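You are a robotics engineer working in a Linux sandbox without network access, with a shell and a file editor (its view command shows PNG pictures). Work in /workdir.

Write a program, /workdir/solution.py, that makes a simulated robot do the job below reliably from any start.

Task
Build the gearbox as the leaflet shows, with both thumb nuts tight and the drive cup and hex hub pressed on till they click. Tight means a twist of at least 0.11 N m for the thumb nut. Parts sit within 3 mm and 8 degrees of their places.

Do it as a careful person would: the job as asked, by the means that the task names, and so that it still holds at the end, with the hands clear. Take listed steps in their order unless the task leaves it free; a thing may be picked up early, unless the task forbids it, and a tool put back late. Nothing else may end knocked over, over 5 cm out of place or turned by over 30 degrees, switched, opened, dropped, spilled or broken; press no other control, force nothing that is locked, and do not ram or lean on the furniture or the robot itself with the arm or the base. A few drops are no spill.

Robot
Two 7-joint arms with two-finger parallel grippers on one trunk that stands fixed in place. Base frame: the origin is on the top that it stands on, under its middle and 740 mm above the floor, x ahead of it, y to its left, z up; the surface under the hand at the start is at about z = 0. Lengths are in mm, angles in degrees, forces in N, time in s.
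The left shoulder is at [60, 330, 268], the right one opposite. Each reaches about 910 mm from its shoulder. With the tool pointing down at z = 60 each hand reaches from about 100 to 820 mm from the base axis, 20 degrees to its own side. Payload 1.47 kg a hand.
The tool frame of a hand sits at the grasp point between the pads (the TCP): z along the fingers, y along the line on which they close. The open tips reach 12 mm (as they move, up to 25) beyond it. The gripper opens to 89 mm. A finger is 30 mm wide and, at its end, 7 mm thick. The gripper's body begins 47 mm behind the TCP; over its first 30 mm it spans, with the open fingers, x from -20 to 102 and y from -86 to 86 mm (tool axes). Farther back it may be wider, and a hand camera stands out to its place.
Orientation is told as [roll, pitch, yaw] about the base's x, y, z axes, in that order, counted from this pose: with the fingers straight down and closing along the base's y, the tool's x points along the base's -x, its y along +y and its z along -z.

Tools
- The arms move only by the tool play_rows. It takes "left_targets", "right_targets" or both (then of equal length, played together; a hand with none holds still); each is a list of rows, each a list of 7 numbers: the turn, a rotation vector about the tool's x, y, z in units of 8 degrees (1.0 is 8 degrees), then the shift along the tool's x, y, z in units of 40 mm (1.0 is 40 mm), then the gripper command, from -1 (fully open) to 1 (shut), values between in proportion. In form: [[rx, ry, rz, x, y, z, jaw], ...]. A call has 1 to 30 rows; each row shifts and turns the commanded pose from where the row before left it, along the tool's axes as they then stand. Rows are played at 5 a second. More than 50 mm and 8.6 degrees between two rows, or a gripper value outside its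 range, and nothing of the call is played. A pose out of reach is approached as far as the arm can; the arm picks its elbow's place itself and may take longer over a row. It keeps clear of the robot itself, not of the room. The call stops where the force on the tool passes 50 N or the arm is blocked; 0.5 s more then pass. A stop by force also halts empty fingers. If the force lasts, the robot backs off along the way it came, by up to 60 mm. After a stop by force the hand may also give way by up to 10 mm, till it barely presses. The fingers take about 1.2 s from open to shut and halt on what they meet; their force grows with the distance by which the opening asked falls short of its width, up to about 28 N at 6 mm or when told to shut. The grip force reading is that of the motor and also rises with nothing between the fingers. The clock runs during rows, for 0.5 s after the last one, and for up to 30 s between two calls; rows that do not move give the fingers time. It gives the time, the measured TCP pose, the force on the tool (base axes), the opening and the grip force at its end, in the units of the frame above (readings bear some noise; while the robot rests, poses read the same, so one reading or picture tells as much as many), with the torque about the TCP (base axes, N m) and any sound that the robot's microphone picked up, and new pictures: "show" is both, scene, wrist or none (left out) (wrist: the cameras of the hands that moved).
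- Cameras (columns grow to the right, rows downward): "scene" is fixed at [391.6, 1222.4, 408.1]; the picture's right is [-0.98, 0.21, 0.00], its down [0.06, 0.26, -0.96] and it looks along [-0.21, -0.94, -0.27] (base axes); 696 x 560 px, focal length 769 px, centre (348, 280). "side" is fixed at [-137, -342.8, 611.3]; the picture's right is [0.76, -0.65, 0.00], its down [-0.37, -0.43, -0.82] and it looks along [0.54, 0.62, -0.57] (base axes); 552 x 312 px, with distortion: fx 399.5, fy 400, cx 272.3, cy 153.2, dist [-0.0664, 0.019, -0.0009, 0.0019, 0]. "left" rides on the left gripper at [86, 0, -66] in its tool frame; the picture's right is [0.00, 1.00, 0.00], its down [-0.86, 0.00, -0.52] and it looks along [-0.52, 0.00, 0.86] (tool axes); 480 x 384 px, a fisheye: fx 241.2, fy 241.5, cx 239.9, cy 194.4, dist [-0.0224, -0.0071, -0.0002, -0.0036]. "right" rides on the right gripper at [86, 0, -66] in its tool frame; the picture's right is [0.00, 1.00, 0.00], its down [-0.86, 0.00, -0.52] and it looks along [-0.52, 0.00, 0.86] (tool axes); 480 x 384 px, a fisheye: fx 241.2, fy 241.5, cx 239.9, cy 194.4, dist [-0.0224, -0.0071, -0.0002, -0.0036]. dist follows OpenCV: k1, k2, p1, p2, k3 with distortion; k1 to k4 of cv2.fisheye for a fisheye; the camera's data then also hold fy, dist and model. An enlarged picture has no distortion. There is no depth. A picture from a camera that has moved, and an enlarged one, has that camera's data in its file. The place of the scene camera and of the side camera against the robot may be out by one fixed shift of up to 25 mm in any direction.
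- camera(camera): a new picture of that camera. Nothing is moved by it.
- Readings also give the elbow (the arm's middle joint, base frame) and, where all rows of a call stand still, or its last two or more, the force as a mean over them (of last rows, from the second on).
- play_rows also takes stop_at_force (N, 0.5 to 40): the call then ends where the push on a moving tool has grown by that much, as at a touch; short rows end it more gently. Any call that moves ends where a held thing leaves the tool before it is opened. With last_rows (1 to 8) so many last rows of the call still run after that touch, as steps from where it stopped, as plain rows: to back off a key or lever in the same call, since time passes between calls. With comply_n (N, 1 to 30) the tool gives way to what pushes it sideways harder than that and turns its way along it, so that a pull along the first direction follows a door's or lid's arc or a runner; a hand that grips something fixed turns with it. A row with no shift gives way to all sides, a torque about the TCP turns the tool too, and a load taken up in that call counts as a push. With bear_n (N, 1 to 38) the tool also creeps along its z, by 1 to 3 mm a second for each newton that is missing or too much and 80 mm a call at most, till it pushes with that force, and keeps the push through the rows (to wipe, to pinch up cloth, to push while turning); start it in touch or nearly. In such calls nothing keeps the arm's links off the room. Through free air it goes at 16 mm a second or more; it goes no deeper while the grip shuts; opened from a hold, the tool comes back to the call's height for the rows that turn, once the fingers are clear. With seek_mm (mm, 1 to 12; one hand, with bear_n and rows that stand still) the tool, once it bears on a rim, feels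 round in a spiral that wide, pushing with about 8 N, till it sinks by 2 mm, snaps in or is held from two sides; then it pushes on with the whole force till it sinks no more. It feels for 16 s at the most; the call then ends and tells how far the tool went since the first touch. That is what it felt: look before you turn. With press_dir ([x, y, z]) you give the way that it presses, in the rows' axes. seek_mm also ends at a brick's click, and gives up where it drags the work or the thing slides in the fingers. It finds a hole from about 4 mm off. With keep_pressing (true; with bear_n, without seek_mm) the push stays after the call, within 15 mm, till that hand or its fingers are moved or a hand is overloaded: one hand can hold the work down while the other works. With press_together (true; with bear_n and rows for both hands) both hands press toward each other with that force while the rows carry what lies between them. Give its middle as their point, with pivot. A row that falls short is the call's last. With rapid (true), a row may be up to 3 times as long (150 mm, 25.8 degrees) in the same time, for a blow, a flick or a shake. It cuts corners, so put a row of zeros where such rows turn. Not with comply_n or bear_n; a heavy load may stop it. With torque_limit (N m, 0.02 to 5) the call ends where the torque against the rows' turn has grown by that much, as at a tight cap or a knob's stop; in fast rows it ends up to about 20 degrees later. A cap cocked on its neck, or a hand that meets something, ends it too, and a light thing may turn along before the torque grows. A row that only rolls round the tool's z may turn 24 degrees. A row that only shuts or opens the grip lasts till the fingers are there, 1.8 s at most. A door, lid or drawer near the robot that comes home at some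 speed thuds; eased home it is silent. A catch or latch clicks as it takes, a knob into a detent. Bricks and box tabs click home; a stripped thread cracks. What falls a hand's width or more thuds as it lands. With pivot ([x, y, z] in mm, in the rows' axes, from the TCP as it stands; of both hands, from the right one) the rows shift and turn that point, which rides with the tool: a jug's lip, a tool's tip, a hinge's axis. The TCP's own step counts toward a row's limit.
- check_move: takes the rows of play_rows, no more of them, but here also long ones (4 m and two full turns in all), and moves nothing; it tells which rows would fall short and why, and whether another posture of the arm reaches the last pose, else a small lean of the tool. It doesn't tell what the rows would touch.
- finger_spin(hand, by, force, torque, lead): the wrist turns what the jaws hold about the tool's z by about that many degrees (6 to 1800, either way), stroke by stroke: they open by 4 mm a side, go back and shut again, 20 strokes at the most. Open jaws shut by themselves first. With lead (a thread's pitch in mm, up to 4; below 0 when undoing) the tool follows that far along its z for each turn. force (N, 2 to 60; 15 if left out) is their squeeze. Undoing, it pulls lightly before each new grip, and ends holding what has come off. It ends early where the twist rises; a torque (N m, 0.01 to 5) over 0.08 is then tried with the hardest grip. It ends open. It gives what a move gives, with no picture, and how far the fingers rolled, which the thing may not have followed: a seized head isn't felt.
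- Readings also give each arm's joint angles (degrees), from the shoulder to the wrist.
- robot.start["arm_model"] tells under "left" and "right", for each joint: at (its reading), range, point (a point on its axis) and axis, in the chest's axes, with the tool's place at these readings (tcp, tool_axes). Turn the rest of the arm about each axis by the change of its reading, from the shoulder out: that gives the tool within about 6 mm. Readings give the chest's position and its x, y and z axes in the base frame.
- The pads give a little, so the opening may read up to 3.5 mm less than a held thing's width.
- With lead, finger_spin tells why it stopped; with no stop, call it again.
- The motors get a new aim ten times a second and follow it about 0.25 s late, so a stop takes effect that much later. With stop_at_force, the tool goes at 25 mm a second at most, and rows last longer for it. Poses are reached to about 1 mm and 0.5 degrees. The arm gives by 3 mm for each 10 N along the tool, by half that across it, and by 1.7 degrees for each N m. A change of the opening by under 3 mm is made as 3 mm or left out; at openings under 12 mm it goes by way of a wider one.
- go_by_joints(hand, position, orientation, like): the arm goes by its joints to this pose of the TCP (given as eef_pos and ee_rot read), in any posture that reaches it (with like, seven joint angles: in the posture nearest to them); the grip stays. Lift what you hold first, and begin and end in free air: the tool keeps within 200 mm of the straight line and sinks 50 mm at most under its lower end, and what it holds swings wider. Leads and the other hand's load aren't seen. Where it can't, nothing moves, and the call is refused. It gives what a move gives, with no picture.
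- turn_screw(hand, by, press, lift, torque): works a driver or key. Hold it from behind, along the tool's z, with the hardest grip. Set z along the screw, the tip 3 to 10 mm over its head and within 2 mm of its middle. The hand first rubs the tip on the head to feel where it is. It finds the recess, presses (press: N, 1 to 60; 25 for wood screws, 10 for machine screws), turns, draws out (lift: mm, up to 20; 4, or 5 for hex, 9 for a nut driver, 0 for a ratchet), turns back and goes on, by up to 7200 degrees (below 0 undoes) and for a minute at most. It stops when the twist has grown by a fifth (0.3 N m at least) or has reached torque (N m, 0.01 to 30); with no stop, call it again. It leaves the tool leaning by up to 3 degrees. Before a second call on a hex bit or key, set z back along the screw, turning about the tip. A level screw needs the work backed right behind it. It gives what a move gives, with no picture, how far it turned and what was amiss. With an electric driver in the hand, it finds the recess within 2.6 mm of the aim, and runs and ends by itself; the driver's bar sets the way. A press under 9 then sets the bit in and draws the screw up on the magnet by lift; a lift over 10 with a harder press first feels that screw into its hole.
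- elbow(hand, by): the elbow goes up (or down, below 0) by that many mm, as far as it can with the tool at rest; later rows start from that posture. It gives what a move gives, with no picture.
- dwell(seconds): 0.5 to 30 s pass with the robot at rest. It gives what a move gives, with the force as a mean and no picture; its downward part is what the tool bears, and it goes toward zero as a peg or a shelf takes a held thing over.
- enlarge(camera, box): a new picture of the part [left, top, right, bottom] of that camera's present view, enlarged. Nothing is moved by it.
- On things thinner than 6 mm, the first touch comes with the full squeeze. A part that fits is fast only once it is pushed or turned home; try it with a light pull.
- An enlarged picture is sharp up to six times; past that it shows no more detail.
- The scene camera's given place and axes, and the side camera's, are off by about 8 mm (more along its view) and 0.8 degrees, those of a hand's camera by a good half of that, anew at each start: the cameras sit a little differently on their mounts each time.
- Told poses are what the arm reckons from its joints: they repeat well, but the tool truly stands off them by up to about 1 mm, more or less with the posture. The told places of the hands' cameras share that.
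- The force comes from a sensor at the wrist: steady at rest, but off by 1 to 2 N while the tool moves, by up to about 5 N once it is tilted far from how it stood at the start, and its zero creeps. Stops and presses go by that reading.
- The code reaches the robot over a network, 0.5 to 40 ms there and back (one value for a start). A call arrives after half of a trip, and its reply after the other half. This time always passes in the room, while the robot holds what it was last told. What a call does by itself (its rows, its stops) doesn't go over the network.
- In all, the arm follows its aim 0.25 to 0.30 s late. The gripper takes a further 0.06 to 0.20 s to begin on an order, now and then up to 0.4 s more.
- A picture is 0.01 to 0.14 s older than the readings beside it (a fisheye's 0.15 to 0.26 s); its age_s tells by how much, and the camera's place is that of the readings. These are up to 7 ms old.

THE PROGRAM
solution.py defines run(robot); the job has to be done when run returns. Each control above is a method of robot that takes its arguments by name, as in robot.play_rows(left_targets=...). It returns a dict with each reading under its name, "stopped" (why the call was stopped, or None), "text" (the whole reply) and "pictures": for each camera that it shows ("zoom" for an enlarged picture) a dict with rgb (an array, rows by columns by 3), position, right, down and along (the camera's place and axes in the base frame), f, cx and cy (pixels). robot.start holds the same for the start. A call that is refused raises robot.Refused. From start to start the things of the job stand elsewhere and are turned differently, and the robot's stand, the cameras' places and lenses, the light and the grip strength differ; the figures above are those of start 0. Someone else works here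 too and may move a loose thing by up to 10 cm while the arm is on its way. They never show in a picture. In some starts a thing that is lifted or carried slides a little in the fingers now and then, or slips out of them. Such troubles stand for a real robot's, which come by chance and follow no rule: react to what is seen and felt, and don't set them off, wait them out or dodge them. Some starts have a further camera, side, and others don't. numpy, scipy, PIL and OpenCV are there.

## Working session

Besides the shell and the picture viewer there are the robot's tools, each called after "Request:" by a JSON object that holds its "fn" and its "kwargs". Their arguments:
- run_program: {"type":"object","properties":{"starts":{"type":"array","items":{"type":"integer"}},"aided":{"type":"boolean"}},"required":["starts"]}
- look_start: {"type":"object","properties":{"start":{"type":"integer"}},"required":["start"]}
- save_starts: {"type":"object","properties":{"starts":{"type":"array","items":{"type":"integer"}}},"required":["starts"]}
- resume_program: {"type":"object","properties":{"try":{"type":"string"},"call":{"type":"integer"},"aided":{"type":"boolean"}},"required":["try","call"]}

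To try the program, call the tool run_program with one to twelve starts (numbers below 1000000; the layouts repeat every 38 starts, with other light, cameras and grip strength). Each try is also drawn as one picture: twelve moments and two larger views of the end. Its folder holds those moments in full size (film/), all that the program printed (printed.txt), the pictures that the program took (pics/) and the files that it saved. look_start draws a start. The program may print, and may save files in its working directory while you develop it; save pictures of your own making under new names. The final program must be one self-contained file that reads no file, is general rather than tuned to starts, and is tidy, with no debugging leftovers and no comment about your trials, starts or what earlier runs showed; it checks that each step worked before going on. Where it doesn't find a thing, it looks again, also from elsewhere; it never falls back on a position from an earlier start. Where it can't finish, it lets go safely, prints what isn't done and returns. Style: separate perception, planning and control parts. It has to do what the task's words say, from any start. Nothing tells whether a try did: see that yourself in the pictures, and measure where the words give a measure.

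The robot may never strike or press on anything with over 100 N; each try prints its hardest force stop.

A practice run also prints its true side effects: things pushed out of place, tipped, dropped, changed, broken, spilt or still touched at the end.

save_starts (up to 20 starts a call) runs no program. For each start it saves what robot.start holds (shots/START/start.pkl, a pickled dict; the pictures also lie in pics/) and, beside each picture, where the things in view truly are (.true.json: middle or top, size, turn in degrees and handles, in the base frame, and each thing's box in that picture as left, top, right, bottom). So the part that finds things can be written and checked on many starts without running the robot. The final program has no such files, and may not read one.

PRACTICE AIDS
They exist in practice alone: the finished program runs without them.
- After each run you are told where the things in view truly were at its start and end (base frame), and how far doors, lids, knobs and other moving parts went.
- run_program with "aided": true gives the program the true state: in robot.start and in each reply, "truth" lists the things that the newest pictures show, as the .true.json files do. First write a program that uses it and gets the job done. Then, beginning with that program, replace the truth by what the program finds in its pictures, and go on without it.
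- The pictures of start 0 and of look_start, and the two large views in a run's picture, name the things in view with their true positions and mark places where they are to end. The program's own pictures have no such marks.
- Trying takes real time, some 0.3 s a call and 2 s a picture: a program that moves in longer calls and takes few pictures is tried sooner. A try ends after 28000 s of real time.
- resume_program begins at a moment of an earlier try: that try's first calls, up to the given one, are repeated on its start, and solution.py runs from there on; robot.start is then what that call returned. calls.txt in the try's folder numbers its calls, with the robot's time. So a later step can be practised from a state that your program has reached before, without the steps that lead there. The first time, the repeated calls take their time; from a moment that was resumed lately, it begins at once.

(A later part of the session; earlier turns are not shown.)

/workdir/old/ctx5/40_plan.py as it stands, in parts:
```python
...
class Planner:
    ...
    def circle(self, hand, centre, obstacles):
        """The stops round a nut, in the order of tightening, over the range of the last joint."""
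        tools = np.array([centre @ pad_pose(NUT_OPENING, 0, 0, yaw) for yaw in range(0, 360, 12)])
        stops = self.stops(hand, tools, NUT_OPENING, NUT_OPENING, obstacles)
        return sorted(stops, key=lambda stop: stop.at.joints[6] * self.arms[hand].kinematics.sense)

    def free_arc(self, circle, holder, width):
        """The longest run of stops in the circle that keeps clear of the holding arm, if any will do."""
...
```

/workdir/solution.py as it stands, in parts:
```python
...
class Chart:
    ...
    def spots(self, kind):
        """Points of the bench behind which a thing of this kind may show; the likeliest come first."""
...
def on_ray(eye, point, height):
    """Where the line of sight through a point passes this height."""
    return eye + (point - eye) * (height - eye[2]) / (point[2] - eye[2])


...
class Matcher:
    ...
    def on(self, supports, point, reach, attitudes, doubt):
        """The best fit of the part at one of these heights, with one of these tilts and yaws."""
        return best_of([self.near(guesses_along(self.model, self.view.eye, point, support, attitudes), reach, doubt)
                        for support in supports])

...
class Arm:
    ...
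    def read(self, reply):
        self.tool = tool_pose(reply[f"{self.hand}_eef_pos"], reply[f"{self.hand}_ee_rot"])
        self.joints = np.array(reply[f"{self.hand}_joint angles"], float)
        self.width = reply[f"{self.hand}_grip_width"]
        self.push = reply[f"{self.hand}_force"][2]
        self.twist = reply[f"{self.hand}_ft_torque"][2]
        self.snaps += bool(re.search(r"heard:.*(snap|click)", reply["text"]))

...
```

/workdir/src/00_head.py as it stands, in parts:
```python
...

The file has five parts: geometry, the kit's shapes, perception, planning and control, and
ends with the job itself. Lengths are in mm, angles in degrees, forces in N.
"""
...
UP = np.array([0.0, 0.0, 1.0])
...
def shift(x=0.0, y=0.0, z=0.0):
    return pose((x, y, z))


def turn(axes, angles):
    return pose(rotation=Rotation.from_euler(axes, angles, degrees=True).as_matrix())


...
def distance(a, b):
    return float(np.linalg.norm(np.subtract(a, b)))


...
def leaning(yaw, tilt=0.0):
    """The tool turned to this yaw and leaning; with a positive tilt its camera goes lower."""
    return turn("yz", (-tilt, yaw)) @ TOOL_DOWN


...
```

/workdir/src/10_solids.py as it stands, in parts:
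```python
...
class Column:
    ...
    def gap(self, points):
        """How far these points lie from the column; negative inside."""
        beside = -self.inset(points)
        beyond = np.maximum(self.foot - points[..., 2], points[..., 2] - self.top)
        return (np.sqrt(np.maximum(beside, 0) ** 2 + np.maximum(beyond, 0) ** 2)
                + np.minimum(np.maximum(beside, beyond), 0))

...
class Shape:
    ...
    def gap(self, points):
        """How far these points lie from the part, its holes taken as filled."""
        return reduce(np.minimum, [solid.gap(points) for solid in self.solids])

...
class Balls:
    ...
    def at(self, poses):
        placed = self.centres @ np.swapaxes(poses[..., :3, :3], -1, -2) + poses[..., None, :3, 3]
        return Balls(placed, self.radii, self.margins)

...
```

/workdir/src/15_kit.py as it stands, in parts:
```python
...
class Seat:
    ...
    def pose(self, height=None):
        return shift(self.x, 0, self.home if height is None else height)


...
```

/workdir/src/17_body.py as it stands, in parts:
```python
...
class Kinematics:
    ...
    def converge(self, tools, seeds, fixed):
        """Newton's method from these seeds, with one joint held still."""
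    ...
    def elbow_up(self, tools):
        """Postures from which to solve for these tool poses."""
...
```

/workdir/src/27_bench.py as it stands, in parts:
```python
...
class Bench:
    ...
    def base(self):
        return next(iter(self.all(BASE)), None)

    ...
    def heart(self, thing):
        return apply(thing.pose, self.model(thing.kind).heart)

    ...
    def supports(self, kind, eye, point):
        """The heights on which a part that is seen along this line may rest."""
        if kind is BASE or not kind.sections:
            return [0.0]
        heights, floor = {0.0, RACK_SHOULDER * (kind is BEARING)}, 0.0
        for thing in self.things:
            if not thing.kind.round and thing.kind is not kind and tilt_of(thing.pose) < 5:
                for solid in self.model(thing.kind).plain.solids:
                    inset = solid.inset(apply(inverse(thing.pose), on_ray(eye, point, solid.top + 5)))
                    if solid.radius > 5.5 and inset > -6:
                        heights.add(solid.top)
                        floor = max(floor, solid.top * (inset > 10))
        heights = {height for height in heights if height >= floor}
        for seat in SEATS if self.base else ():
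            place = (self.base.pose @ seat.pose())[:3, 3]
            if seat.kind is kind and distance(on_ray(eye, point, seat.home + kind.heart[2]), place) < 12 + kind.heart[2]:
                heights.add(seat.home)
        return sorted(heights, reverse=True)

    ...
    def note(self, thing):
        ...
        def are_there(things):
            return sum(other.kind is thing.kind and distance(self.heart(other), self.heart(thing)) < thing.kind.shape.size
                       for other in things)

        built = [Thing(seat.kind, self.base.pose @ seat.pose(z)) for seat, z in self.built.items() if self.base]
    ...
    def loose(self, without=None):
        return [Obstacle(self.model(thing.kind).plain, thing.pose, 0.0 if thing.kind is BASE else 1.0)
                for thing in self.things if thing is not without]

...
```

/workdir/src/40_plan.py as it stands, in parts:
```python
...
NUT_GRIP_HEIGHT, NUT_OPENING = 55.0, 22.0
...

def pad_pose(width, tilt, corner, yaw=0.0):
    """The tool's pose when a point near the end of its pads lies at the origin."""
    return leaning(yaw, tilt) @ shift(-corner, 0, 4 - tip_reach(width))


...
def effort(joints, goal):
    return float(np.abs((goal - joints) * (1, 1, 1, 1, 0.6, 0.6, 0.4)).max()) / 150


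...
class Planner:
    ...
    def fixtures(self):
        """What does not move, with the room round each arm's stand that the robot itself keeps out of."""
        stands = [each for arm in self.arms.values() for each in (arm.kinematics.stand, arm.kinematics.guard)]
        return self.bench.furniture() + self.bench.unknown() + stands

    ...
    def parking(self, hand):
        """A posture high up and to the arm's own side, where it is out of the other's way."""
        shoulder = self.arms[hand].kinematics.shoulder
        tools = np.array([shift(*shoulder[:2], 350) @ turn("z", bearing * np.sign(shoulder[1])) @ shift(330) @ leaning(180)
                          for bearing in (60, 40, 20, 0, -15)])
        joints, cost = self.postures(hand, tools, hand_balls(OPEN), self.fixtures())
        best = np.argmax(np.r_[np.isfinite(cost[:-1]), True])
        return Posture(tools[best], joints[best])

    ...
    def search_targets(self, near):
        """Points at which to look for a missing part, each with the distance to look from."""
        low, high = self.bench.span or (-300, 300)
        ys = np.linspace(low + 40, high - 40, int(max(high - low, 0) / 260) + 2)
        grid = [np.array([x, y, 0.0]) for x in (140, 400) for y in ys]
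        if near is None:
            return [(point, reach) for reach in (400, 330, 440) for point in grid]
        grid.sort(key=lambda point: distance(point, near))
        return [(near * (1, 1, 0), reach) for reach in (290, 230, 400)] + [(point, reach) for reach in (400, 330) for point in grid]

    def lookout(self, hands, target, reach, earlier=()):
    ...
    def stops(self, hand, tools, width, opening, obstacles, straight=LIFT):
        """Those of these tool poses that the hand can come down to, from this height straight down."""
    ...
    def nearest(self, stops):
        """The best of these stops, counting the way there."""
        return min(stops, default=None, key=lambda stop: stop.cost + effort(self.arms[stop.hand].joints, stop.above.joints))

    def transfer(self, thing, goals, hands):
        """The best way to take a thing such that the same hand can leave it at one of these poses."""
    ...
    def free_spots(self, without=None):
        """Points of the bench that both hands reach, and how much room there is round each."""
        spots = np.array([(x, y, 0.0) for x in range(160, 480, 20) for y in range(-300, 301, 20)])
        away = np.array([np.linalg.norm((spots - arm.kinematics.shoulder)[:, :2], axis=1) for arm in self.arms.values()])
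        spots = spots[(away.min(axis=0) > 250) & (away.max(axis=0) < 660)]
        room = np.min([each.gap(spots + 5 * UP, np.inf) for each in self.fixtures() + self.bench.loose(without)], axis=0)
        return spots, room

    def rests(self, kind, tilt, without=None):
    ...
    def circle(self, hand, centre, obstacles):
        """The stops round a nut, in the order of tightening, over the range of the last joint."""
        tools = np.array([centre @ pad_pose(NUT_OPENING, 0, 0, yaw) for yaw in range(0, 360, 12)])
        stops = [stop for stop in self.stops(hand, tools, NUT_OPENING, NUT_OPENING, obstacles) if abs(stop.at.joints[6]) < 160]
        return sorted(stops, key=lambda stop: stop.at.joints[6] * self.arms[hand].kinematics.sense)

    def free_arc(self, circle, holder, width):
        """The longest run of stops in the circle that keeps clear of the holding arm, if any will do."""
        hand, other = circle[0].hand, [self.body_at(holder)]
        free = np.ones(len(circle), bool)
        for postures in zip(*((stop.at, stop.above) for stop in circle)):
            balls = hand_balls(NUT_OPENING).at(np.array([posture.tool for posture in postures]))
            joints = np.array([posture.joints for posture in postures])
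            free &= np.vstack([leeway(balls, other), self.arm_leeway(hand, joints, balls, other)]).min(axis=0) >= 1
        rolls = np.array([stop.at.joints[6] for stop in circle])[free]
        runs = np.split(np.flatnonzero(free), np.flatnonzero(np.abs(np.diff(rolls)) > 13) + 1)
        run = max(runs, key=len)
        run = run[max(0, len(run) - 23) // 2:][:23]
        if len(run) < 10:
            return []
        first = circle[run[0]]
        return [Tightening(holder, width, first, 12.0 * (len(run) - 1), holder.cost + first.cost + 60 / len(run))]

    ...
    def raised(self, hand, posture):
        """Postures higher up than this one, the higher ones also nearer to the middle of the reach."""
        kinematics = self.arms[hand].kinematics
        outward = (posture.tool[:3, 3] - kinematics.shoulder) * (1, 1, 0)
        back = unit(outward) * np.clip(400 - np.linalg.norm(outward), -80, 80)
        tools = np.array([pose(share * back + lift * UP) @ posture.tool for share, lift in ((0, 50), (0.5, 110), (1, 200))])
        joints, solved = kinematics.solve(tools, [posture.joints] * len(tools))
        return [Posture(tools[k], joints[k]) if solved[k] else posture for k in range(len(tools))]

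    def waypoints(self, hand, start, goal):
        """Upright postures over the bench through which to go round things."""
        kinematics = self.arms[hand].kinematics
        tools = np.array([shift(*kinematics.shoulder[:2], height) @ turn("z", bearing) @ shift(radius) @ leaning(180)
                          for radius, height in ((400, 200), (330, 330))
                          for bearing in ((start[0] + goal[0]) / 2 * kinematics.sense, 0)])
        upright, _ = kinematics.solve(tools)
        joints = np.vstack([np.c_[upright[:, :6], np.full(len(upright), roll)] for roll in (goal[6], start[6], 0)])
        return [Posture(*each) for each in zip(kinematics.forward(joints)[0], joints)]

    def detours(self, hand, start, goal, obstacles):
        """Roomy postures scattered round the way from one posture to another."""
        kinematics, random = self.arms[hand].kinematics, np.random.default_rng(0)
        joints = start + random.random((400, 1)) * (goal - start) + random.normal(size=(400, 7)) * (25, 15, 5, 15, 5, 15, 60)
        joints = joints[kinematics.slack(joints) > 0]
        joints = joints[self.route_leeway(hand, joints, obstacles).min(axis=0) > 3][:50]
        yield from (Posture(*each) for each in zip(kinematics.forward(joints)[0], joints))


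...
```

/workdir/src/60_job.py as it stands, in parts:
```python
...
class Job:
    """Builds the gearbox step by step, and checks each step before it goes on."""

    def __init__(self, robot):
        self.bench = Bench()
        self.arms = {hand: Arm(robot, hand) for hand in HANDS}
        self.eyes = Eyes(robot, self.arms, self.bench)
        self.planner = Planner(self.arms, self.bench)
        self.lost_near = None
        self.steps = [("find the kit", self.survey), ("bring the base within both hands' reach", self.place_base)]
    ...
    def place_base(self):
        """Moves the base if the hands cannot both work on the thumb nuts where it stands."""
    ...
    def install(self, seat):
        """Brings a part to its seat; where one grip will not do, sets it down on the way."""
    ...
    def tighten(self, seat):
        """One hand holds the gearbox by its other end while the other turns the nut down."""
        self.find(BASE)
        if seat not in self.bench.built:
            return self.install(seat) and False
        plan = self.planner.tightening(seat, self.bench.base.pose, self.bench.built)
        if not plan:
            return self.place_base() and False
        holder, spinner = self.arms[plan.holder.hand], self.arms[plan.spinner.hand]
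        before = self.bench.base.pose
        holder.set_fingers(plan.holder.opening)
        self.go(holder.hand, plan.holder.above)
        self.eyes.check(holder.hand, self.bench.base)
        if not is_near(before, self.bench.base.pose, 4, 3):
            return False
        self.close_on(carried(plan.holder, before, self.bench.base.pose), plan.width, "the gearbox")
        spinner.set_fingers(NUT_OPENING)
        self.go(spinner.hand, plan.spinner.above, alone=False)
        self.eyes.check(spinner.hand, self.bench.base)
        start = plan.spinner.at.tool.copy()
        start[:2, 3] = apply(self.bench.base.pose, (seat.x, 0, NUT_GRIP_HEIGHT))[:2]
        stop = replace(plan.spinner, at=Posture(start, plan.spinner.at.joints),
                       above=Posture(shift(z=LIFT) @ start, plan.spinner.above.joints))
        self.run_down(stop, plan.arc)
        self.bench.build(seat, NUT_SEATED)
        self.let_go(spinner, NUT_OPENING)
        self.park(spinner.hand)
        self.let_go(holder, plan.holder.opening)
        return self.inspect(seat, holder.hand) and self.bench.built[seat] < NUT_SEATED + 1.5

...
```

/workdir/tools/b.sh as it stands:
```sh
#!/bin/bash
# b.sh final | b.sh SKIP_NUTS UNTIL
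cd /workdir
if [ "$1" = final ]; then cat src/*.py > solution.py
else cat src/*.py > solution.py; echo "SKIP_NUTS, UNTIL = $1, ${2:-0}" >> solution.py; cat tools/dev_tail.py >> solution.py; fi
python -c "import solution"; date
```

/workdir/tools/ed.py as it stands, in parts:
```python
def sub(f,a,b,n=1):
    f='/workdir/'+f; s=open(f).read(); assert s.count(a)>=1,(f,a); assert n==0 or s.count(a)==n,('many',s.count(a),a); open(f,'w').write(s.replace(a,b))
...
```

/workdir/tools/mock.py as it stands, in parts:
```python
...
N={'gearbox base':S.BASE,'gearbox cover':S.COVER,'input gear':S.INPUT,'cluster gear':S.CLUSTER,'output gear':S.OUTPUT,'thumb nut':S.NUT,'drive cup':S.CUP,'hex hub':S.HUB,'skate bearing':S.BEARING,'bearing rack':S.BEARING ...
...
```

```bash
cd /workdir && cat src/10_solids.py src/17_body.py; tail -n +20 src/25_chart.py
```

```text
# ======================================================================================
# The kit: shapes, colours, and the order of assembly
# ======================================================================================

class Column:
    """An upright solid, round or with any outline, with bevels at its foot and its top.

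    As a hole, its bevels flare outward. Unless it is drawn, its edges are not looked for.
    """

    def __init__(self, section, foot, top, bevels=(0.0, 0.0), at=(0.0, 0.0), drawn=True):
        self.foot, self.top, self.bevels, self.drawn = foot, top, bevels, drawn
        self.at = np.array(at, float)
        self.corners = None if np.isscalar(section) else np.array(section, float)
        self.radius = float(section if self.corners is None else np.hypot(*self.corners.T).max())

    @cached_property
    def table(self):
        """The signed distance to the outline on a grid, the grid's half size and its cell."""
        half = np.abs(self.corners).max(axis=0) + 2
        cell = max(0.1, half.max() / 500)
        grid = np.zeros((2 * half[::-1] / cell).astype(int) + 2, np.uint8)
        cv2.fillPoly(grid, [np.round((self.corners + half) / cell * 16).astype(np.int32)], 1, shift=4)
        inside = cv2.distanceTransform(grid, cv2.DIST_L2, 5)
        outside = cv2.distanceTransform(1 - grid, cv2.DIST_L2, 5)
        return (inside - outside - grid) * cell, half, cell

    def inset(self, points):
        """How far these points lie inside the section."""
        x, y = points[..., 0] - self.at[0], points[..., 1] - self.at[1]
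        if self.corners is None:
            return self.radius - np.sqrt(x * x + y * y)
        table, half, cell = self.table
        near_x, near_y = np.clip(x, -half[0], half[0]), np.clip(y, -half[1], half[1])
        inset = table[((near_y + half[1]) / cell + 0.5).astype(int),
                      ((near_x + half[0]) / cell + 0.5).astype(int)]
        beyond = np.sqrt((x - near_x) ** 2 + (y - near_y) ** 2)
        return np.sign(inset) * np.sqrt(inset ** 2 + beyond ** 2 - 1.7 * inset * beyond)

    def depth(self, points, hole=False):
        """How far these points lie inside the column."""
        inset = self.inset(points)
        ends = []
        for bevel, within in zip(self.bevels, (points[..., 2] - self.foot, self.top - points[..., 2])):
            if hole and bevel:
                inset = np.maximum(inset, (inset + bevel - within) * 0.7)
                within = within + 1.0
            elif bevel:
                within = np.minimum(within, (inset + within - bevel) * 0.7)
            ends.append(within)
        return np.minimum(inset, np.minimum(*ends))

    def gap(self, points):
        """How far these points lie from the column; negative inside."""
        beside = -self.inset(points)
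        beyond = np.maximum(self.foot - points[..., 2], points[..., 2] - self.top)
        return (np.sqrt(np.maximum(beside, 0) ** 2 + np.maximum(beyond, 0) ** 2)
                + np.minimum(np.maximum(beside, beyond), 0))

    def rim(self, height, inward=0.0, spacing=0.8):
        """Points round the section at this height, with their tangents."""
        if self.corners is None:
            outward = polygon(max(24, int(2 * np.pi * self.radius / spacing)), 1.0)
            xy = outward * self.radius
        else:
            sides = np.roll(self.corners, -1, axis=0) - self.corners
            counts = np.maximum(1, np.linalg.norm(sides, axis=1) / (1.5 * spacing)).astype(int)
            side = np.repeat(np.arange(len(sides)), counts)
            share = np.concatenate([(np.arange(n) + 0.5) / n for n in counts])
            xy = self.corners[side] + sides[side] * share[:, None]
            outward = unit(sides[side, ::-1] * (1, -1))
        xy = xy + self.at - inward * outward
        return np.c_[xy, np.full(len(xy), height), -outward[:, 1], outward[:, 0], 0 * xy[:, 0]]

    def edges(self, hole=False):
        rims = []
        for end, bevel, way in zip((self.foot, self.top), self.bevels, (1, -1)):
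            rims.append(self.rim(end, -bevel if hole else bevel))
            if bevel >= 0.7:
                rims.append(self.rim(end + way * bevel))
        return np.vstack(rims)

    def contours(self, eye):
        """Points on the two lines along which the wall turns away from the eye."""
        toward = eye[:2] - self.at
        away = np.hypot(*toward)
        if away < 1.05 * self.radius or not self.drawn:
            return np.empty((0, 6))
        if self.corners is None:
            angles = np.arctan2(toward[1], toward[0]) + np.arccos(self.radius / away) * np.array([-1, 1])
            sides = self.radius * np.c_[np.cos(angles), np.sin(angles)]
        else:
            bearing = self.corners @ (toward[1], -toward[0]) / ((toward - self.corners) @ toward)
            sides = self.corners[[bearing.argmin(), bearing.argmax()]]
        spacing = 0.7 / max(away / distance(eye, np.r_[self.at, self.top]), 0.3)
        return np.vstack([upright_line(self.at + side, self.foot + self.bevels[0] + 0.4,
                                       self.top - self.bevels[1], spacing) for side in sides])


class Shape:
    """A part as columns less holes, in its own frame, with z up as it is built in."""

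    def __init__(self, solids, holes=(), marks=()):
        self.solids, self.holes, self.marks = solids, holes, marks
        self.hull = np.vstack([solid.rim(z, spacing=3.0)[:, :3] for solid in solids
                               for z in (solid.foot, solid.top)])
        self.middle = (self.hull.min(axis=0) + self.hull.max(axis=0)) / 2
        self.size = float(np.linalg.norm(self.hull - self.middle, axis=1).max())

    @cached_property
    def edges(self):
        edges = np.vstack([solid.edges() for solid in self.solids if solid.drawn]
                          + [hole.edges(hole=True) for hole in self.holes] + list(self.marks))
        return edges[np.abs(self.depth(edges[:, :3])) < 0.4]

    def depth(self, points):
        """How far these points lie inside the part; negative outside."""
        depth = reduce(np.maximum, [solid.depth(points) for solid in self.solids])
        return reduce(np.minimum, [-hole.depth(points, hole=True) for hole in self.holes], depth)

    def gap(self, points):
        """How far these points lie from the part, its holes taken as filled."""
        return reduce(np.minimum, [solid.gap(points) for solid in self.solids])

    def hides(self, points, eye, margin=-0.08):
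        """Which of these points the part hides from the eye."""
        way = unit(eye - points)
        closest = np.sum((self.middle - points) * way, axis=1)
        passes = np.linalg.norm(points + way * np.maximum(closest, 0)[:, None] - self.middle,
                                axis=1) < self.size + 1
        hidden = np.zeros(len(points), bool)
        steps = np.r_[0.35, 0.7, 1.2, 2, 3, np.arange(4.5, 2 * self.size, max(2, self.size / 25))]
        first = np.maximum(closest[passes] - self.size, 0)
        samples = points[passes, None] + way[passes, None] * (first[:, None] + steps)[..., None]
        hidden[passes] = (self.depth(samples) > -margin).any(axis=1)
        return hidden

    def seen_edges(self, eye, every=1):
        """The edge points, with tangents, that show from the eye."""
        edges = np.vstack([self.edges] + [solid.contours(eye) for solid in self.solids])[::every]
        return edges[~self.hides(edges[:, :3], eye)]


class Stack(Shape):
    """Upright parts built together. A member is a shape, its offset, and whether it is drawn."""

    def __init__(self, members):
        self.members = members
        super().__init__([Column(solid.radius if solid.corners is None else solid.corners,
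                                 solid.foot + at[2], solid.top + at[2], at=solid.at + at[:2])
                          for shape, at, _ in members for solid in shape.solids])

    def depth(self, points):
        return np.max([shape.depth(points - at) for shape, at, _ in self.members], axis=0)

    def hides(self, points, eye, margin=-0.08):
        return np.any([shape.hides(points - at, eye - at, margin) for shape, at, _ in self.members],
                      axis=0)

    def seen_edges(self, eye, every=1):
        seen = []
        for member in (member for member in self.members if member[2]):
            edges = member[0].seen_edges(eye - member[1], every) + np.r_[member[1], 0, 0, 0]
            for shape, at, _ in (other for other in self.members if other is not member):
                edges = edges[~shape.hides(edges[:, :3] - at, eye - at)]
            seen.append(edges)
        return np.vstack(seen)


class Block:
    """A box along the axes, between two corners."""

    def __init__(self, low, high):
        self.middle, self.half = np.add(low, high) / 2, np.subtract(high, low) / 2
        self.size = float(np.linalg.norm(self.half))

    def gap(self, points):
        beyond = np.abs(points - self.middle) - self.half
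        return np.linalg.norm(np.maximum(beyond, 0), axis=-1) + np.minimum(beyond.max(axis=-1), 0)


class Balls:
    """Balls, each with the margin that it is to keep; centres may hold many placings of them."""

    def __init__(self, centres, radii, margins):
        self.centres, self.radii, self.margins = centres, radii, margins

    def __add__(self, other):
        return Balls(np.concatenate([self.centres, other.centres], axis=-2),
                     np.r_[self.radii, other.radii], np.r_[self.margins, other.margins])

    def at(self, poses):
        placed = self.centres @ np.swapaxes(poses[..., :3, :3], -1, -2) + poses[..., None, :3, 3]
        return Balls(placed, self.radii, self.margins)

    @cached_property
    def middle(self):
        return self.centres.reshape(-1, 3).mean(axis=0)

    @cached_property
    def size(self):
        return float((np.linalg.norm(self.centres - self.middle, axis=-1) + self.radii).max())

    def gap(self, points):
        return (cdist(points, self.centres.reshape(-1, 3)) - self.radii).min(axis=1)


@dataclass(eq=False)
class Obstacle:
    """A shape at a pose, which may truly stand off by its slack."""
    shape: object
    pose: np.ndarray = field(default_factory=pose)
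    slack: float = 0.0

    def gap(self, points, exact_within):
        """How far these points lie from it; farther than exact_within, at least how far."""
        local = apply(inverse(self.pose), points)
        gap = np.linalg.norm(local - self.shape.middle, axis=-1) - self.shape.size
        near = gap < exact_within + self.slack
        if near.any():
            gap[near] = self.shape.gap(local[near])
        return gap - self.slack


def ring(radius, height):
    return Column(radius, height, height).rim(height)


def upright_line(xy, foot, top, spacing=0.7):
    heights = np.arange(foot, top, spacing)
    line = np.tile([*xy, 0, 0, 0, 1.0], (len(heights), 1))
    line[:, 2] = heights
    return line


def polygon(sides, radius):
    angles = np.arange(sides) * 2 * np.pi / sides
    return np.c_[radius * np.cos(angles), radius * np.sin(angles)]


def box(x, y):
    return np.array([(-x, -y), (x, -y), (x, y), (-x, y)], float)


def hull_of(circles):
    """The outline drawn tight round circles (x, y, radius)."""
    points = np.vstack([polygon(48, radius) + (x, y) for x, y, radius in circles])
    return cv2.convexHull(points.astype(np.float32))[:, 0]


def rounded_box(x, y, radius):
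    return hull_of([(*corner, radius) for corner in box(x - radius, y - radius)])


def toothed(teeth, module=1.25):
    """A gear's outline, with one tooth on the x axis."""
    pitch = teeth * module / 2
    flank = [(pitch - 1.25 * module, 0.9), (pitch, 0.72), (pitch + 0.95 * module, 0.3)]
    tooth = [(r, -w) for r, w in flank] + [(r, w) for r, w in flank[::-1]]
    polar = np.array([(r, 2 * np.pi * k / teeth + w * module / r)
                      for k in range(teeth) for r, w in tooth])
    return polar[:, :1] * np.c_[np.cos(polar[:, 1]), np.sin(polar[:, 1])]


# ======================================================================================
# The robot's body
# ======================================================================================

OPEN = 88.8
LINK_RADIUS, SHOULDER_ROOM = 62.0, 34.0
JOINT_MARGINS = (10, 10, 10, 3, 10, 10, 8)
PAD_HALF_WIDTH, PAD_LENGTH = 15.0, 36.0
FINGER = Shape([Column(box(16, 3.5), 0, 42, at=(0, 3.5)), Column(box(8, 3.5), 8.5, 50, at=(0, 10)),
                Column(box(15, 10), 39, 72, at=(0, 14))])
PALM = Shape([Column(box(38, 42), -110, -46)])
TRUNK = [Obstacle(Shape([Column(55, 0, 85)]), slack=3), Obstacle(Block((-105, -35, 80), (62, 35, 120)), slack=3),
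         Obstacle(Block((-200, -35, 120), (25, 35, 700)), slack=3)]
ARM_STAND = Shape([Column(63, 0, 9), Column(48, 9, 160), Column(66, 160, 330), Column(box(32, 24), 9, 75, at=(-70, 0))])
STAND_GUARD = Balls(np.array([[16.0, 0.0, 75.0]]), np.array([77.0]), None)


def tip_reach(width):
    """How far the fingertips stand beyond the TCP at this opening."""
    return np.sqrt(55.0 ** 2 - (width / 2 - 8.9) ** 2) - 30.04


def hand_shapes(tool, width):
    """The palm and both fingers, each as a shape with its pose."""
    finger = shift(0, -width / 2, tip_reach(width)) @ turn("x", 180)
    return [(PALM, tool)] + [(FINGER, tool @ turn("z", side) @ finger) for side in (0, 180)]


@cache
def hand_balls(opening, closing_to=None):
    """Balls that fill the hand, in the tool's frame, with the tips as far out as they will come."""
    tip, pad = tip_reach(opening if closing_to is None else closing_to), opening / 2
    finger = ([(x, pad + y, tip - 1, 1, 1) for x in (-14, 14) for y in (1, 6)]
              + [(x, pad + 3.5, tip - z, 3.5, 1) for x in (-11.5, -4, 4, 11.5) for z in (3.5, 11, 22, 36)]
              + [(x, pad + 9.5, tip - z, 4, 1) for x in (-4, 4) for z in (12.5, 22, 32)]
              + [(0, pad + 12, tip - 52, 17, 2), (0, 37 + 0.33 * opening, -45, 20, 4),
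                 (0, 22, -72, 30, 4), (0, 16, -105, 38, 5), (0, 16, -135, 38, 5)])
    camera = [(92, 0, -68, 22, 5), (70, 0, -95, 10, 5), (50, 0, -120, 10, 5)]
    wrist = [(-46, 0, -95, 24, 5), (0, 0, -170, 45, 8), (0, 0, -210, 45, 8), (0, 0, -247, 45, 8)]
    rows = np.vstack([finger, np.multiply(finger, (1, -1, 1, 1, 1)), camera, wrist])
    return Balls(rows[:, :3], rows[:, 3], rows[:, 4])


class Kinematics:
    """Forward and inverse kinematics of one arm, for many postures at once."""

    def __init__(self, model, chest):
        self.zero = np.array(model["at"], float)
        self.low, self.high = np.array(model["range"], float).T + np.outer((1, -1), JOINT_MARGINS)
        self.points = np.array(model["point"], float) + chest
        self.axes = unit(model["axis"])
        tool_axes = Rotation.from_matrix(np.array(model["tool_axes"]).T).as_matrix()
        self.tool = pose(np.array(model["tcp"]) + chest, tool_axes)
        self.shoulder = self.points[0]
        self.sense = np.sign(self.axes[0, 2])
        self.skew = np.array([np.cross(np.eye(3), axis) for axis in self.axes])
        self.stand = Obstacle(ARM_STAND, shift(*self.shoulder[:2]), 2.0)
        self.guard = Obstacle(STAND_GUARD, self.stand.pose)

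    def forward(self, joints):
        """Gives the tool's poses, and each joint's point and axis."""
        change = np.radians(np.atleast_2d(joints) - self.zero)
        count = len(change)
        rotation, offset = np.tile(np.eye(3), (count, 1, 1)), np.zeros((count, 3))
        points, axes = np.empty((count, 7, 3)), np.empty((count, 7, 3))
        for i, skew in enumerate(self.skew):
            points[:, i] = rotation @ self.points[i] + offset
            axes[:, i] = rotation @ self.axes[i]
            angle = change[:, i, None, None]
            rotation = rotation @ (np.eye(3) + np.sin(angle) * skew + (1 - np.cos(angle)) * (skew @ skew))
            offset = points[:, i] - rotation @ self.points[i]
        motion = np.tile(np.eye(4), (count, 1, 1))
        motion[:, :3, :3], motion[:, :3, 3] = rotation, offset
        return motion @ self.tool, points, axes

    def solve(self, tools, seeds=None):
        """Joint angles for these tool poses, and which of them are well within the arm's range.

        The elbow stays as in the seeds, or upright, unless the last joint would pass its end.
        """
        joints, solved = self.converge(tools, self.elbow_up(tools) if seeds is None else seeds, 2)
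        for swivel, side in itertools.product((0, 60, -60), (1, -1)):
            cramped = np.flatnonzero(~solved & (np.abs(joints[:, 6]) > self.high[6]))
            if len(cramped):
                swung = joints[cramped] + (-swivel, 0, swivel, 0, 0, 0, 0)
                swung[:, 6] = side * np.sign((joints if seeds is None else np.array(seeds))[cramped, 6]) * (self.high[6] - 1)
                swung, better = self.converge(tools[cramped], swung, 6)
                joints[cramped[better]], solved[cramped[better]] = swung[better], True
        return joints, solved

    def converge(self, tools, seeds, fixed):
        """Newton's method from these seeds, with one joint held still."""
        joints = np.array(seeds, float)
        free, lever = np.delete(np.arange(7), fixed), 200.0
        miss = np.full(len(joints), np.inf)
        busy = np.arange(len(joints))
        for _ in range(20):
            if not len(busy):
                break
            now, points, axes = self.forward(joints[busy])
            twist = Rotation.from_matrix(tools[busy, :3, :3] @ now[:, :3, :3].transpose(0, 2, 1)).as_rotvec()
            error = np.c_[tools[busy, :3, 3] - now[:, :3, 3], lever * twist]
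            miss[busy] = np.linalg.norm(error, axis=1)
            jacobian = np.concatenate([np.cross(axes, now[:, None, :3, 3] - points), lever * axes], axis=2)[:, free]
            normal = jacobian @ jacobian.transpose(0, 2, 1) + 25.0 * np.eye(6)
            step = np.degrees(np.linalg.solve(normal, jacobian @ error[..., None])[..., 0])
            joints[busy[:, None], free] += step / np.maximum(1, np.abs(step).max(axis=1, keepdims=True) / 35)
            busy = busy[miss[busy] > 0.2]
        joints[:, ::2] = wrap(joints[:, ::2])
        stretch = np.linalg.norm(self.forward(joints)[1][:, 5] - self.shoulder, axis=1)
        fold = joints[:, 3] + np.minimum(np.abs(joints[:, 4]), 45) / 11
        easy = (self.slack(joints) > 0) & (stretch < 635) & (fold < self.high[3]) & (np.abs(joints[:, 2]) < 110)
        return joints, (miss < 1.0) & easy

    def elbow_up(self, tools):
        """Postures from which to solve for these tool poses."""
        wrist = tools[:, :3, 3] - 247 * tools[:, :3, 2] - self.shoulder
        bearing = np.degrees(np.arctan2(wrist[:, 1], wrist[:, 0]))
        yaw = np.degrees(np.arctan2(-tools[:, 0, 1], tools[:, 1, 1]))
        joints = np.tile([0.0, 10.0, 0.0, 115.0, 0.0, 55.0, 0.0], (len(tools), 1))
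        joints[:, 0] = self.sense * bearing
        joints[:, 6] = wrap(self.sense * (bearing - yaw) - 180)
        return joints

    def slack(self, joints):
        """How far the joint that is nearest to the end of its safe range stands from it."""
        return np.minimum(joints - self.low, self.high - joints).min(axis=-1)

    def links(self, joints):
        """Balls that fill the upper arm, and balls that fill the forearm with the elbow."""
        _, points, axes = self.forward(joints)
        upper = [points[:, 0] + back * self.sense * axes[:, 2] for back in (0, 100, 200)]
        fore = [points[:, 5] - back * self.sense * axes[:, 4] for back in (0, 70, 140, 210, 280)]
        return (Balls(np.stack(upper, axis=1), np.array([100.0, 70, 65]), np.full(3, 10.0)),
                Balls(np.stack(fore + [points[:, 3]], axis=1), np.array([60.0, 50, 50, 50, 55, 80]),
                      np.full(6, 10.0)))

    def body(self, joints, tool, width):
        """The whole arm with its hand, as an obstacle, with the room that the robot keeps round its shoulder."""
        upper, fore = self.links(joints)
        upper = Balls(upper.centres, upper.radii + SHOULDER_ROOM, upper.margins)
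        return Obstacle(upper + fore + hand_balls(round(width)).at(tool[None]))


                 - cv2.GaussianBlur(likeness, (0, 0), 1.4 * radius))
        peaks = (patch == ndimage.maximum_filter(patch, int(2 * radius) + 1)) & (patch > 0.06)
        return self.points[peaks][np.argsort(-patch[peaks])]

    def leaflets(self):
        """The poses of the leaflets, from the straight edges at which they stand on the bench."""
        back = int(np.searchsorted(self.points[:, 0, 0], 400))
        cool = np.log(self.rgb[back:, :, 1:].sum(axis=2) + 10)
        pale = self.rgb.min(axis=2) > 0.7 * self.rgb.max(axis=2)
        paper = (cool[4:] - cool[:-4] > 0.35) & (pale & self.seen)[back + 4:]
        paper = ndimage.binary_opening(paper, np.ones((1, 5)))
        columns = np.flatnonzero(paper.any(axis=0))
        front = self.points[back + 3 + paper.argmax(axis=0)[columns], columns, :2]
        poses = []
        while len(front) * self.CELL > 160:
            runs = []
            for slope in np.tan(np.radians(np.arange(-12, 12.5, 0.75))):
                offsets = front[:, 0] - slope * front[:, 1]
                near = np.abs(offsets - offsets[:, None]) < 3
                line = front[near[near.sum(axis=1).argmax()]]
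                runs += np.split(line, np.flatnonzero(np.diff(line[:, 1]) > 150) + 1)
            edge = max(runs, key=len)
            if len(edge) * self.CELL < 160:
                break
            near, far = sorted(edge[[0, -1], 1], key=lambda y: abs(y - self.eye[1]))
            middle = near + np.sign(far - near) * max(LEAFLET_WIDTH, abs(far - near)) / 2
            slope, offset = np.polyfit(edge[:, 1], edge[:, 0], 1)
            poses.append(shift(offset + slope * middle, middle)
                         @ turn("xz", (90, -np.degrees(np.arctan(slope)))))
            front = front[np.abs(front[:, 1] - middle) > LEAFLET_WIDTH / 2 + 10]
        return poses


def on_ray(eye, point, height):
    """Where the line of sight through a point passes this height."""
    return eye + (point - eye) * (height - eye[2]) / (point[2] - eye[2])
```

```bash
cd /workdir && python - <<'E'
import sys; sys.path.insert(0,'tools')
from ed import *
bar='# '+'='*86+'\n'
sub('src/00_head.py','''The file has five parts: geometry, the kit's shapes, perception, planning and control, and
ends with the job itself. Lengths are in mm, angles in degrees, forces in N.''','''The file begins with geometry and the shapes of the kit and the robot. Then come perception,
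planning and control, and last the job itself. Lengths are in mm, angles in degrees, forces in N.''')
sub('src/10_solids.py','# The kit: shapes, colours, and the order of assembly','# Solids: shapes to draw, to match and to keep clear of')
s=open('src/15_kit.py').read(); open('src/15_kit.py','w').write(bar+'# The kit: its parts, their colours, and the order of assembly\n'+bar+'\n'+s)
sub('src/17_body.py','''        joints, solved = self.converge(tools, self.elbow_up(tools) if seeds is None else seeds, 2)
''','''        joints, solved = self.converge(tools, self.elbow_up(tools) if seeds is None else seeds, 2)
        rolls = joints[:, 6] if seeds is None else np.array(seeds)[:, 6]
''')
sub('src/17_body.py','''side * np.sign((joints if seeds is None else np.array(seeds))[cramped, 6]) * (self.high[6] - 1)''','''side * np.sign(rolls[cramped]) * (self.high[6] - 1)''')
sub('src/27_bench.py','''            place = (self.base.pose @ seat.pose())[:3, 3]
            if seat.kind is kind and distance(on_ray(eye, point, seat.home + kind.heart[2]), place) < 12 + kind.heart[2]:
''','''            place, seen = (self.base.pose @ seat.pose())[:3, 3], on_ray(eye, point, seat.home + kind.heart[2])
            if seat.kind is kind and distance(seen, place) < 12 + kind.heart[2]:
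''')
sub('src/27_bench.py','''            return sum(other.kind is thing.kind and distance(self.heart(other), self.heart(thing)) < thing.kind.shape.size
                       for other in things)
''','''            return sum(distance(self.heart(other), self.heart(thing)) < thing.kind.shape.size
                       for other in things if other.kind is thing.kind)
''')
sub('src/40_plan.py','''        tools = np.array([shift(*shoulder[:2], 350) @ turn("z", bearing * np.sign(shoulder[1])) @ shift(330) @ leaning(180)
                          for bearing in (60, 40, 20, 0, -15)])
''','''        tools = np.array([upright_tool(shoulder, bearing * np.sign(shoulder[1]), 330, 350)
                          for bearing in (60, 40, 20, 0, -15)])
''')
sub('src/40_plan.py','''        tools = np.array([shift(*kinematics.shoulder[:2], height) @ turn("z", bearing) @ shift(radius) @ leaning(180)
''','''        tools = np.array([upright_tool(kinematics.shoulder, bearing, radius, height)
''')
sub('src/40_plan.py','''def pad_pose(''','''def upright_tool(shoulder, bearing, radius, height):
    """The tool pointing down at this bearing and radius from a shoulder, with its camera outward."""
    return shift(*shoulder[:2], height) @ turn("z", bearing) @ shift(radius) @ leaning(180)


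def pad_pose(''')
sub('src/40_plan.py','''        return [(near * (1, 1, 0), reach) for reach in (290, 230, 400)] + [(point, reach) for reach in (400, 330) for point in grid]
''','''        return ([(near * (1, 1, 0), reach) for reach in (290, 230, 400)]
                + [(point, reach) for reach in (400, 330) for point in grid])
''')
sub('src/40_plan.py','''        return min(stops, default=None, key=lambda stop: stop.cost + effort(self.arms[stop.hand].joints, stop.above.joints))
''','''        return min(stops, default=None,
                   key=lambda stop: stop.cost + effort(self.arms[stop.hand].joints, stop.above.joints))
''')
sub('src/40_plan.py','''        away = np.array([np.linalg.norm((spots - arm.kinematics.shoulder)[:, :2], axis=1) for arm in self.arms.values()])
''','''        away = cdist([arm.kinematics.shoulder[:2] for arm in self.arms.values()], spots[:, :2])
''')
sub('src/40_plan.py','''        room = np.min([each.gap(spots + 5 * UP, np.inf) for each in self.fixtures() + self.bench.loose(without)], axis=0)
        return spots, room
''','''        around = self.fixtures() + self.bench.loose(without)
        return spots, np.min([each.gap(spots + 5 * UP, np.inf) for each in around], axis=0)
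''')
sub('src/40_plan.py','''        stops = [stop for stop in self.stops(hand, tools, NUT_OPENING, NUT_OPENING, obstacles) if abs(stop.at.joints[6]) < 160]
        return sorted(stops, key=lambda stop: stop.at.joints[6] * self.arms[hand].kinematics.sense)
''','''        stops = self.stops(hand, tools, NUT_OPENING, NUT_OPENING, obstacles)
        return sorted((stop for stop in stops if abs(stop.at.joints[6]) < 160),
                      key=lambda stop: stop.at.joints[6] * self.arms[hand].kinematics.sense)
''')
sub('src/40_plan.py','''        tools = np.array([pose(share * back + lift * UP) @ posture.tool for share, lift in ((0, 50), (0.5, 110), (1, 200))])
''','''        tools = np.array([pose(share * back + lift * UP) @ posture.tool
                          for share, lift in ((0, 50), (0.5, 110), (1, 200))])
''')
sub('src/40_plan.py','''        joints = start + random.random((400, 1)) * (goal - start) + random.normal(size=(400, 7)) * (25, 15, 5, 15, 5, 15, 60)
''','''        joints = start + random.random((400, 1)) * (goal - start)
        joints += random.normal(size=(400, 7)) * (25, 15, 5, 15, 5, 15, 60)
''')
sub('src/60_job.py','''            return self.install(seat) and False
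''','''            self.install(seat)
            return False
''',2)
sub('src/60_job.py','''            return self.place_base() and False
''','''            self.place_base()
            return False
''')
sub('src/60_job.py','''"""Builds the gearbox step by step, and checks each step before it goes on."""''','''"""Builds the gearbox step by step. A step tells whether it is seen to be done, and is tried till it is."""''')
sub('src/17_body.py','        rolls = joints[:, 6] if','        wrists = joints[:, 6] if'); sub('src/17_body.py','np.sign(rolls[cramped])','np.sign(wrists[cramped])')
sub('src/40_plan.py','''        rolls = np.array([stop.at.joints[6] for stop in circle])[free]
        runs = np.split(np.flatnonzero(free), np.flatnonzero(np.abs(np.diff(rolls)) > 13) + 1)''','''        wrists = np.array([stop.at.joints[6] for stop in circle])[free]
        runs = np.split(np.flatnonzero(free), np.flatnonzero(np.abs(np.diff(wrists)) > 13) + 1)''')
E
bash tools/b.sh final; awk 'length>120' solution.py; time bash tools/m2.sh 26 6 14 17 18 37
```

```text
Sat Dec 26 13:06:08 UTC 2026
6 19s calls 273 swings 69 gear:r35 arc180 gear:l35 arc216 cup:r30>60 hub:r30>REST88 hub:l43>45
17 32s calls 278 swings 69 bear:l30>30 bear:r30>30 gear:r15>15 gear:r15>15 nut:r30>30 gear:l50 arc264 nut:r15>15 gear:l50 arc264 bear:r30>30 cup:r30>60 hub:r2>REST88 hub:r28>60
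37 40s calls 344 swings 96 base:r0>REST0 gear:l50 arc264 nut:l15>15 gear:r60 arc264 bear:l30>30 bear:l30>30 bear:l30>30 cup:l0>REST90 cup:l30>60 hub:l2>REST88 hub:l28>60
fit the hex hub: the hex hub was hemmed in
26 43s calls 289 swings 72 gear:r15>15 gear:l50 arc264 gear:r50 arc228 cup:r30>60 hub:r45>REST88 hub:r43>45
14 32s calls 304 swings 80 gear:r60 arc264 gear:l35 arc204 cup:l0>REST90 cup:l45>45 hub:r2>REST88 hub:r58>30
18 38s calls 323 swings 87 base:l0>REST0 bear:l30>30 gear:l30>30 gear:l35 arc132 gear:l35 arc204 cup:l0>REST90 cup:l45>45 hub:l30>REST88 hub:l43>45
real	1m53.413s
user	3m19.073s
sys	0m0.491s
```

```bash
cd /workdir && bash tools/b.sh 1 0
```

```text
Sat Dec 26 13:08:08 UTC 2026
```

Request:
{"fn": "run_program", "kwargs": {"starts": [135,141,118,127]}}

```text
start 135: the program ran to its end; ended at 647 s after 418 calls; force stops 0; side effects: none; picture: runs/039_start135/film.png
truly, at the start (base frame, mm): gearbox base middle [423.0, -292.0, 27.0], turned -136.0 degrees; skate bearing middle [205.0, -7.0, 17.0], turned -101.0 degrees; skate bearing middle [197.0, -48.0, 17.0], turned -101.0 degrees; skate bearing middle [189.0, -89.0, 17.0], turned -101.0 degrees; skate bearing middle [246.0, -15.0, 17.0], turned -101.0 degrees; skate bearing middle [238.0, -56.0, 17.0], turned -101.0 degrees; skate bearing middle [230.0, -97.0, 17.0], turned -101.0 degrees; input gear middle [437.0, -397.0, 28.0], turned 104.0 degrees; cluster gear middle [265.0, -273.0, 21.0], turned -132.0 degrees; output gear middle [434.0, -506.0, 28.0], turned 13.0 degrees; gearbox cover middle [418.0, -70.0, 16.0], turned 8.0 degrees; thumb nut middle [162.0, -295.0, 7.0], turned 18.0 degrees; thumb nut middle [219.0, -587.0, 7.0], turned 9.0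 degrees; drive cup middle [227.0, -150.0, 8.0], turned 108.0 degrees; hex hub middle [340.0, -174.0, 8.0], turned -133.0 degrees; rod end middle [360.0, 180.0, 27.0], turned -90.0 degrees
truly, at the end (base frame, mm): gearbox base middle [432.0, -290.0, 27.0], turned -136.0 degrees; skate bearing middle [412.0, -310.0, 41.0], turned -26.0 degrees; skate bearing middle [435.0, -288.0, 41.0], turned -106.0 degrees; skate bearing middle [412.0, -310.0, 9.0], turned -136.0 degrees; skate bearing middle [457.0, -266.0, 41.0], turned 161.0 degrees; skate bearing middle [434.0, -289.0, 9.0], turned 157.0 degrees; skate bearing middle [457.0, -266.0, 9.0], turned 157.0 degrees; input gear middle [457.0, -266.0, 33.0], turned 105.0 degrees; cluster gear middle [435.0, -288.0, 26.0], turned 157.0 degrees; output gear middle [412.0, -310.0, 33.0], turned -2.0 degrees; gearbox cover middle [433.0, -290.0, 26.0], turned -136.0 degrees; thumb nut middle [477.0, -246.0, 54.0], turned -106.0 degrees; thumb nut middle [387.0, -335.0, 54.0], turned 172.0 degrees; drive cup middle [457.0, -266.0, 58.0], turned 136.0 degrees; hex hub middle [412.0, -310.0, 57.0], turned 75.0 degrees; long spring middle [350.0, 495.0, 23.0], turned -90.0 degrees
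1118s 418 calls; 1 troubles; fit the hex hub: the hex hub left the fingers The gearbox is built.

start 141: the program ran to its end; ended at 740 s after 399 calls; force stops 0; side effects: none; picture: runs/039_start141/film.png
truly, at the start (base frame, mm): gearbox base middle [237.0, -240.0, 27.0], turned 20.0 degrees; skate bearing middle [249.0, -10.0, 17.0], turned -109.0 degrees; skate bearing middle [236.0, -50.0, 17.0], turned -109.0 degrees; skate bearing middle [222.0, -90.0, 17.0], turned -109.0 degrees; skate bearing middle [289.0, -24.0, 17.0], turned -109.0 degrees; skate bearing middle [275.0, -64.0, 17.0], turned -109.0 degrees; skate bearing middle [262.0, -103.0, 17.0], turned -109.0 degrees; input gear middle [351.0, -360.0, 28.0], turned 144.0 degrees; cluster gear middle [109.0, -155.0, 21.0], turned -37.0 degrees; output gear middle [199.0, -578.0, 28.0], turned 159.0 degrees; gearbox cover middle [451.0, -22.0, 16.0], turned -150.0 degrees; thumb nut middle [393.0, -294.0, 7.0], turned 20.0 degrees; thumb nut middle [229.0, -331.0, 7.0], turned 79.0 degrees; drive cup middle [385.0, -128.0, 8.0], turned -117.0 degrees; hex hub middle [157.0, -372.0, 8.0], turned -14.0 degrees; gear rack middle [245.0, -455.0, 6.0], turned -90.0 degrees
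truly, at the end (base frame, mm): gearbox base middle [365.0, 39.0, 27.0], turned 0.0 degrees; skate bearing middle [362.0, 39.0, 9.0], turned -150.0 degrees; skate bearing middle [236.0, -50.0, 17.0], turned -109.0 degrees; skate bearing middle [222.0, -90.0, 17.0], turned -109.0 degrees; skate bearing middle [330.0, 39.0, 9.0], turned 179.0 degrees; skate bearing middle [393.0, 39.0, 9.0], turned -167.0 degrees; skate bearing middle [262.0, -104.0, 17.0], turned -109.0 degrees; input gear middle [330.0, 39.0, 33.0], turned 74.0 degrees; cluster gear middle [362.0, 39.0, 26.0], turned -123.0 degrees; output gear middle [393.0, 39.0, 33.0], turned 72.0 degrees; gearbox cover middle [458.0, -63.0, 16.0], turned -120.0 degrees; thumb nut middle [393.0, -294.0, 7.0], turned 20.0 degrees; thumb nut middle [229.0, -331.0, 7.0], turned 79.0 degrees; drive cup middle [385.0, -128.0, 8.0], turned -117.0 degrees; hex hub middle [157.0, -372.0, 8.0], turned -14.0 degrees; long spring middle [350.0, 495.0, 23.0], turned -90.0 degrees
987s 399 calls; 0 troubles; Not done: fit the cover; fit the IN thumb nut; tighten the IN thumb nut; fit the OUT thumb nut; tighten the OU

start 118: the program ran to its end; ended at 1539 s after 1094 calls; force stops 0; side effects: none; picture: runs/039_start118/film.png
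truly, at the start (base frame, mm): gearbox base middle [414.0, -74.0, 27.0], turned 31.0 degrees; skate bearing middle [123.0, 179.0, 17.0], turned -78.0 degrees; skate bearing middle [131.0, 138.0, 17.0], turned -78.0 degrees; skate bearing middle [140.0, 97.0, 17.0], turned -78.0 degrees; skate bearing middle [164.0, 188.0, 17.0], turned -78.0 degrees; skate bearing middle [172.0, 147.0, 17.0], turned -78.0 degrees; skate bearing middle [181.0, 106.0, 17.0], turned -78.0 degrees; input gear middle [264.0, 131.0, 28.0], turned -58.0 degrees; cluster gear middle [298.0, -143.0, 20.0], turned -53.0 degrees; output gear middle [167.0, -250.0, 28.0], turned -137.0 degrees; gearbox cover middle [440.0, 206.0, 16.0], turned 84.0 degrees; thumb nut middle [387.0, -168.0, 7.0], turned -45.0 degrees; thumb nut middle [410.0, -260.0, 7.0], turned 60.0 degrees; drive cup middle [81.0, -64.0, 8.0], turned -131.0 degrees; hex hub middle [369.0, 22.0, 8.0], turned -3.0 degrees; leaflet middle [622.0, -10.0, 133.0], turned -89.0 degrees
truly, at the end (base frame, mm): 
2461s 1094 calls; 41 troubles; the OUT bearing in the base did not go in Not done: fit the OUT bearing in the base; fit the input gear; fit the cluster gear; fit the output gear; fit

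start 127: the program ran to its end; ended at 697 s after 448 calls; force stops 0; side effects: none; picture: runs/039_start127/film.png
truly, at the start (base frame, mm): gearbox base middle [267.0, 343.0, 27.0], turned -80.0 degrees; skate bearing middle [152.0, 543.0, 17.0], turned -63.0 degrees; skate bearing middle [172.0, 506.0, 17.0], turned -63.0 degrees; skate bearing middle [191.0, 468.0, 17.0], turned -63.0 degrees; skate bearing middle [190.0, 562.0, 17.0], turned -63.0 degrees; skate bearing middle [209.0, 525.0, 17.0], turned -63.0 degrees; skate bearing middle [228.0, 488.0, 17.0], turned -63.0 degrees; input gear middle [486.0, 206.0, 28.0], turned -19.0 degrees; cluster gear middle [360.0, 174.0, 21.0], turned -169.0 degrees; output gear middle [436.0, 336.0, 28.0], turned -179.0 degrees; gearbox cover middle [406.0, 573.0, 16.0], turned 94.0 degrees; thumb nut middle [417.0, 43.0, 7.0], turned 149.0 degrees; thumb nut middle [458.0, 111.0, 7.0], turned 105.0 degrees; drive cup middle [378.0, 231.0, 8.0], turned -173.0 degrees; hex hub middle [121.0, 168.0, 8.0], turned -64.0 degrees; leaflet middle [614.0, 246.0, 133.0], turned -91.0 degrees
truly, at the end (base frame, mm): gearbox base middle [300.0, -3.0, 27.0], turned 179.0 degrees; skate bearing middle [304.0, -3.0, 41.0], turned -83.0 degrees; skate bearing middle [272.0, -3.0, 9.0], turned -81.0 degrees; skate bearing middle [335.0, -4.0, 9.0], turned -110.0 degrees; skate bearing middle [273.0, -3.0, 41.0], turned -1.0 degrees; skate bearing middle [335.0, -4.0, 41.0], turned -169.0 degrees; skate bearing middle [304.0, -3.0, 9.0], turned -170.0 degrees; input gear middle [335.0, -4.0, 33.0], turned -80.0 degrees; cluster gear middle [304.0, -3.0, 26.0], turned -155.0 degrees; output gear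 middle [272.0, -3.0, 33.0], turned 139.0 degrees; gearbox cover middle [301.0, -3.0, 26.0], turned 179.0 degrees; thumb nut middle [363.0, -5.0, 54.0], turned 84.0 degrees; thumb nut middle [237.0, -2.0, 54.0], turned 39.0 degrees; drive cup middle [335.0, -4.0, 58.0], turned 4.0 degrees; hex hub middle [273.0, -3.0, 57.0], turned -35.0 degrees; filament spool middle [584.0, -332.0, 96.0], turned 50.0 degrees
1209s 448 calls; 0 troubles; The gearbox is built.
```

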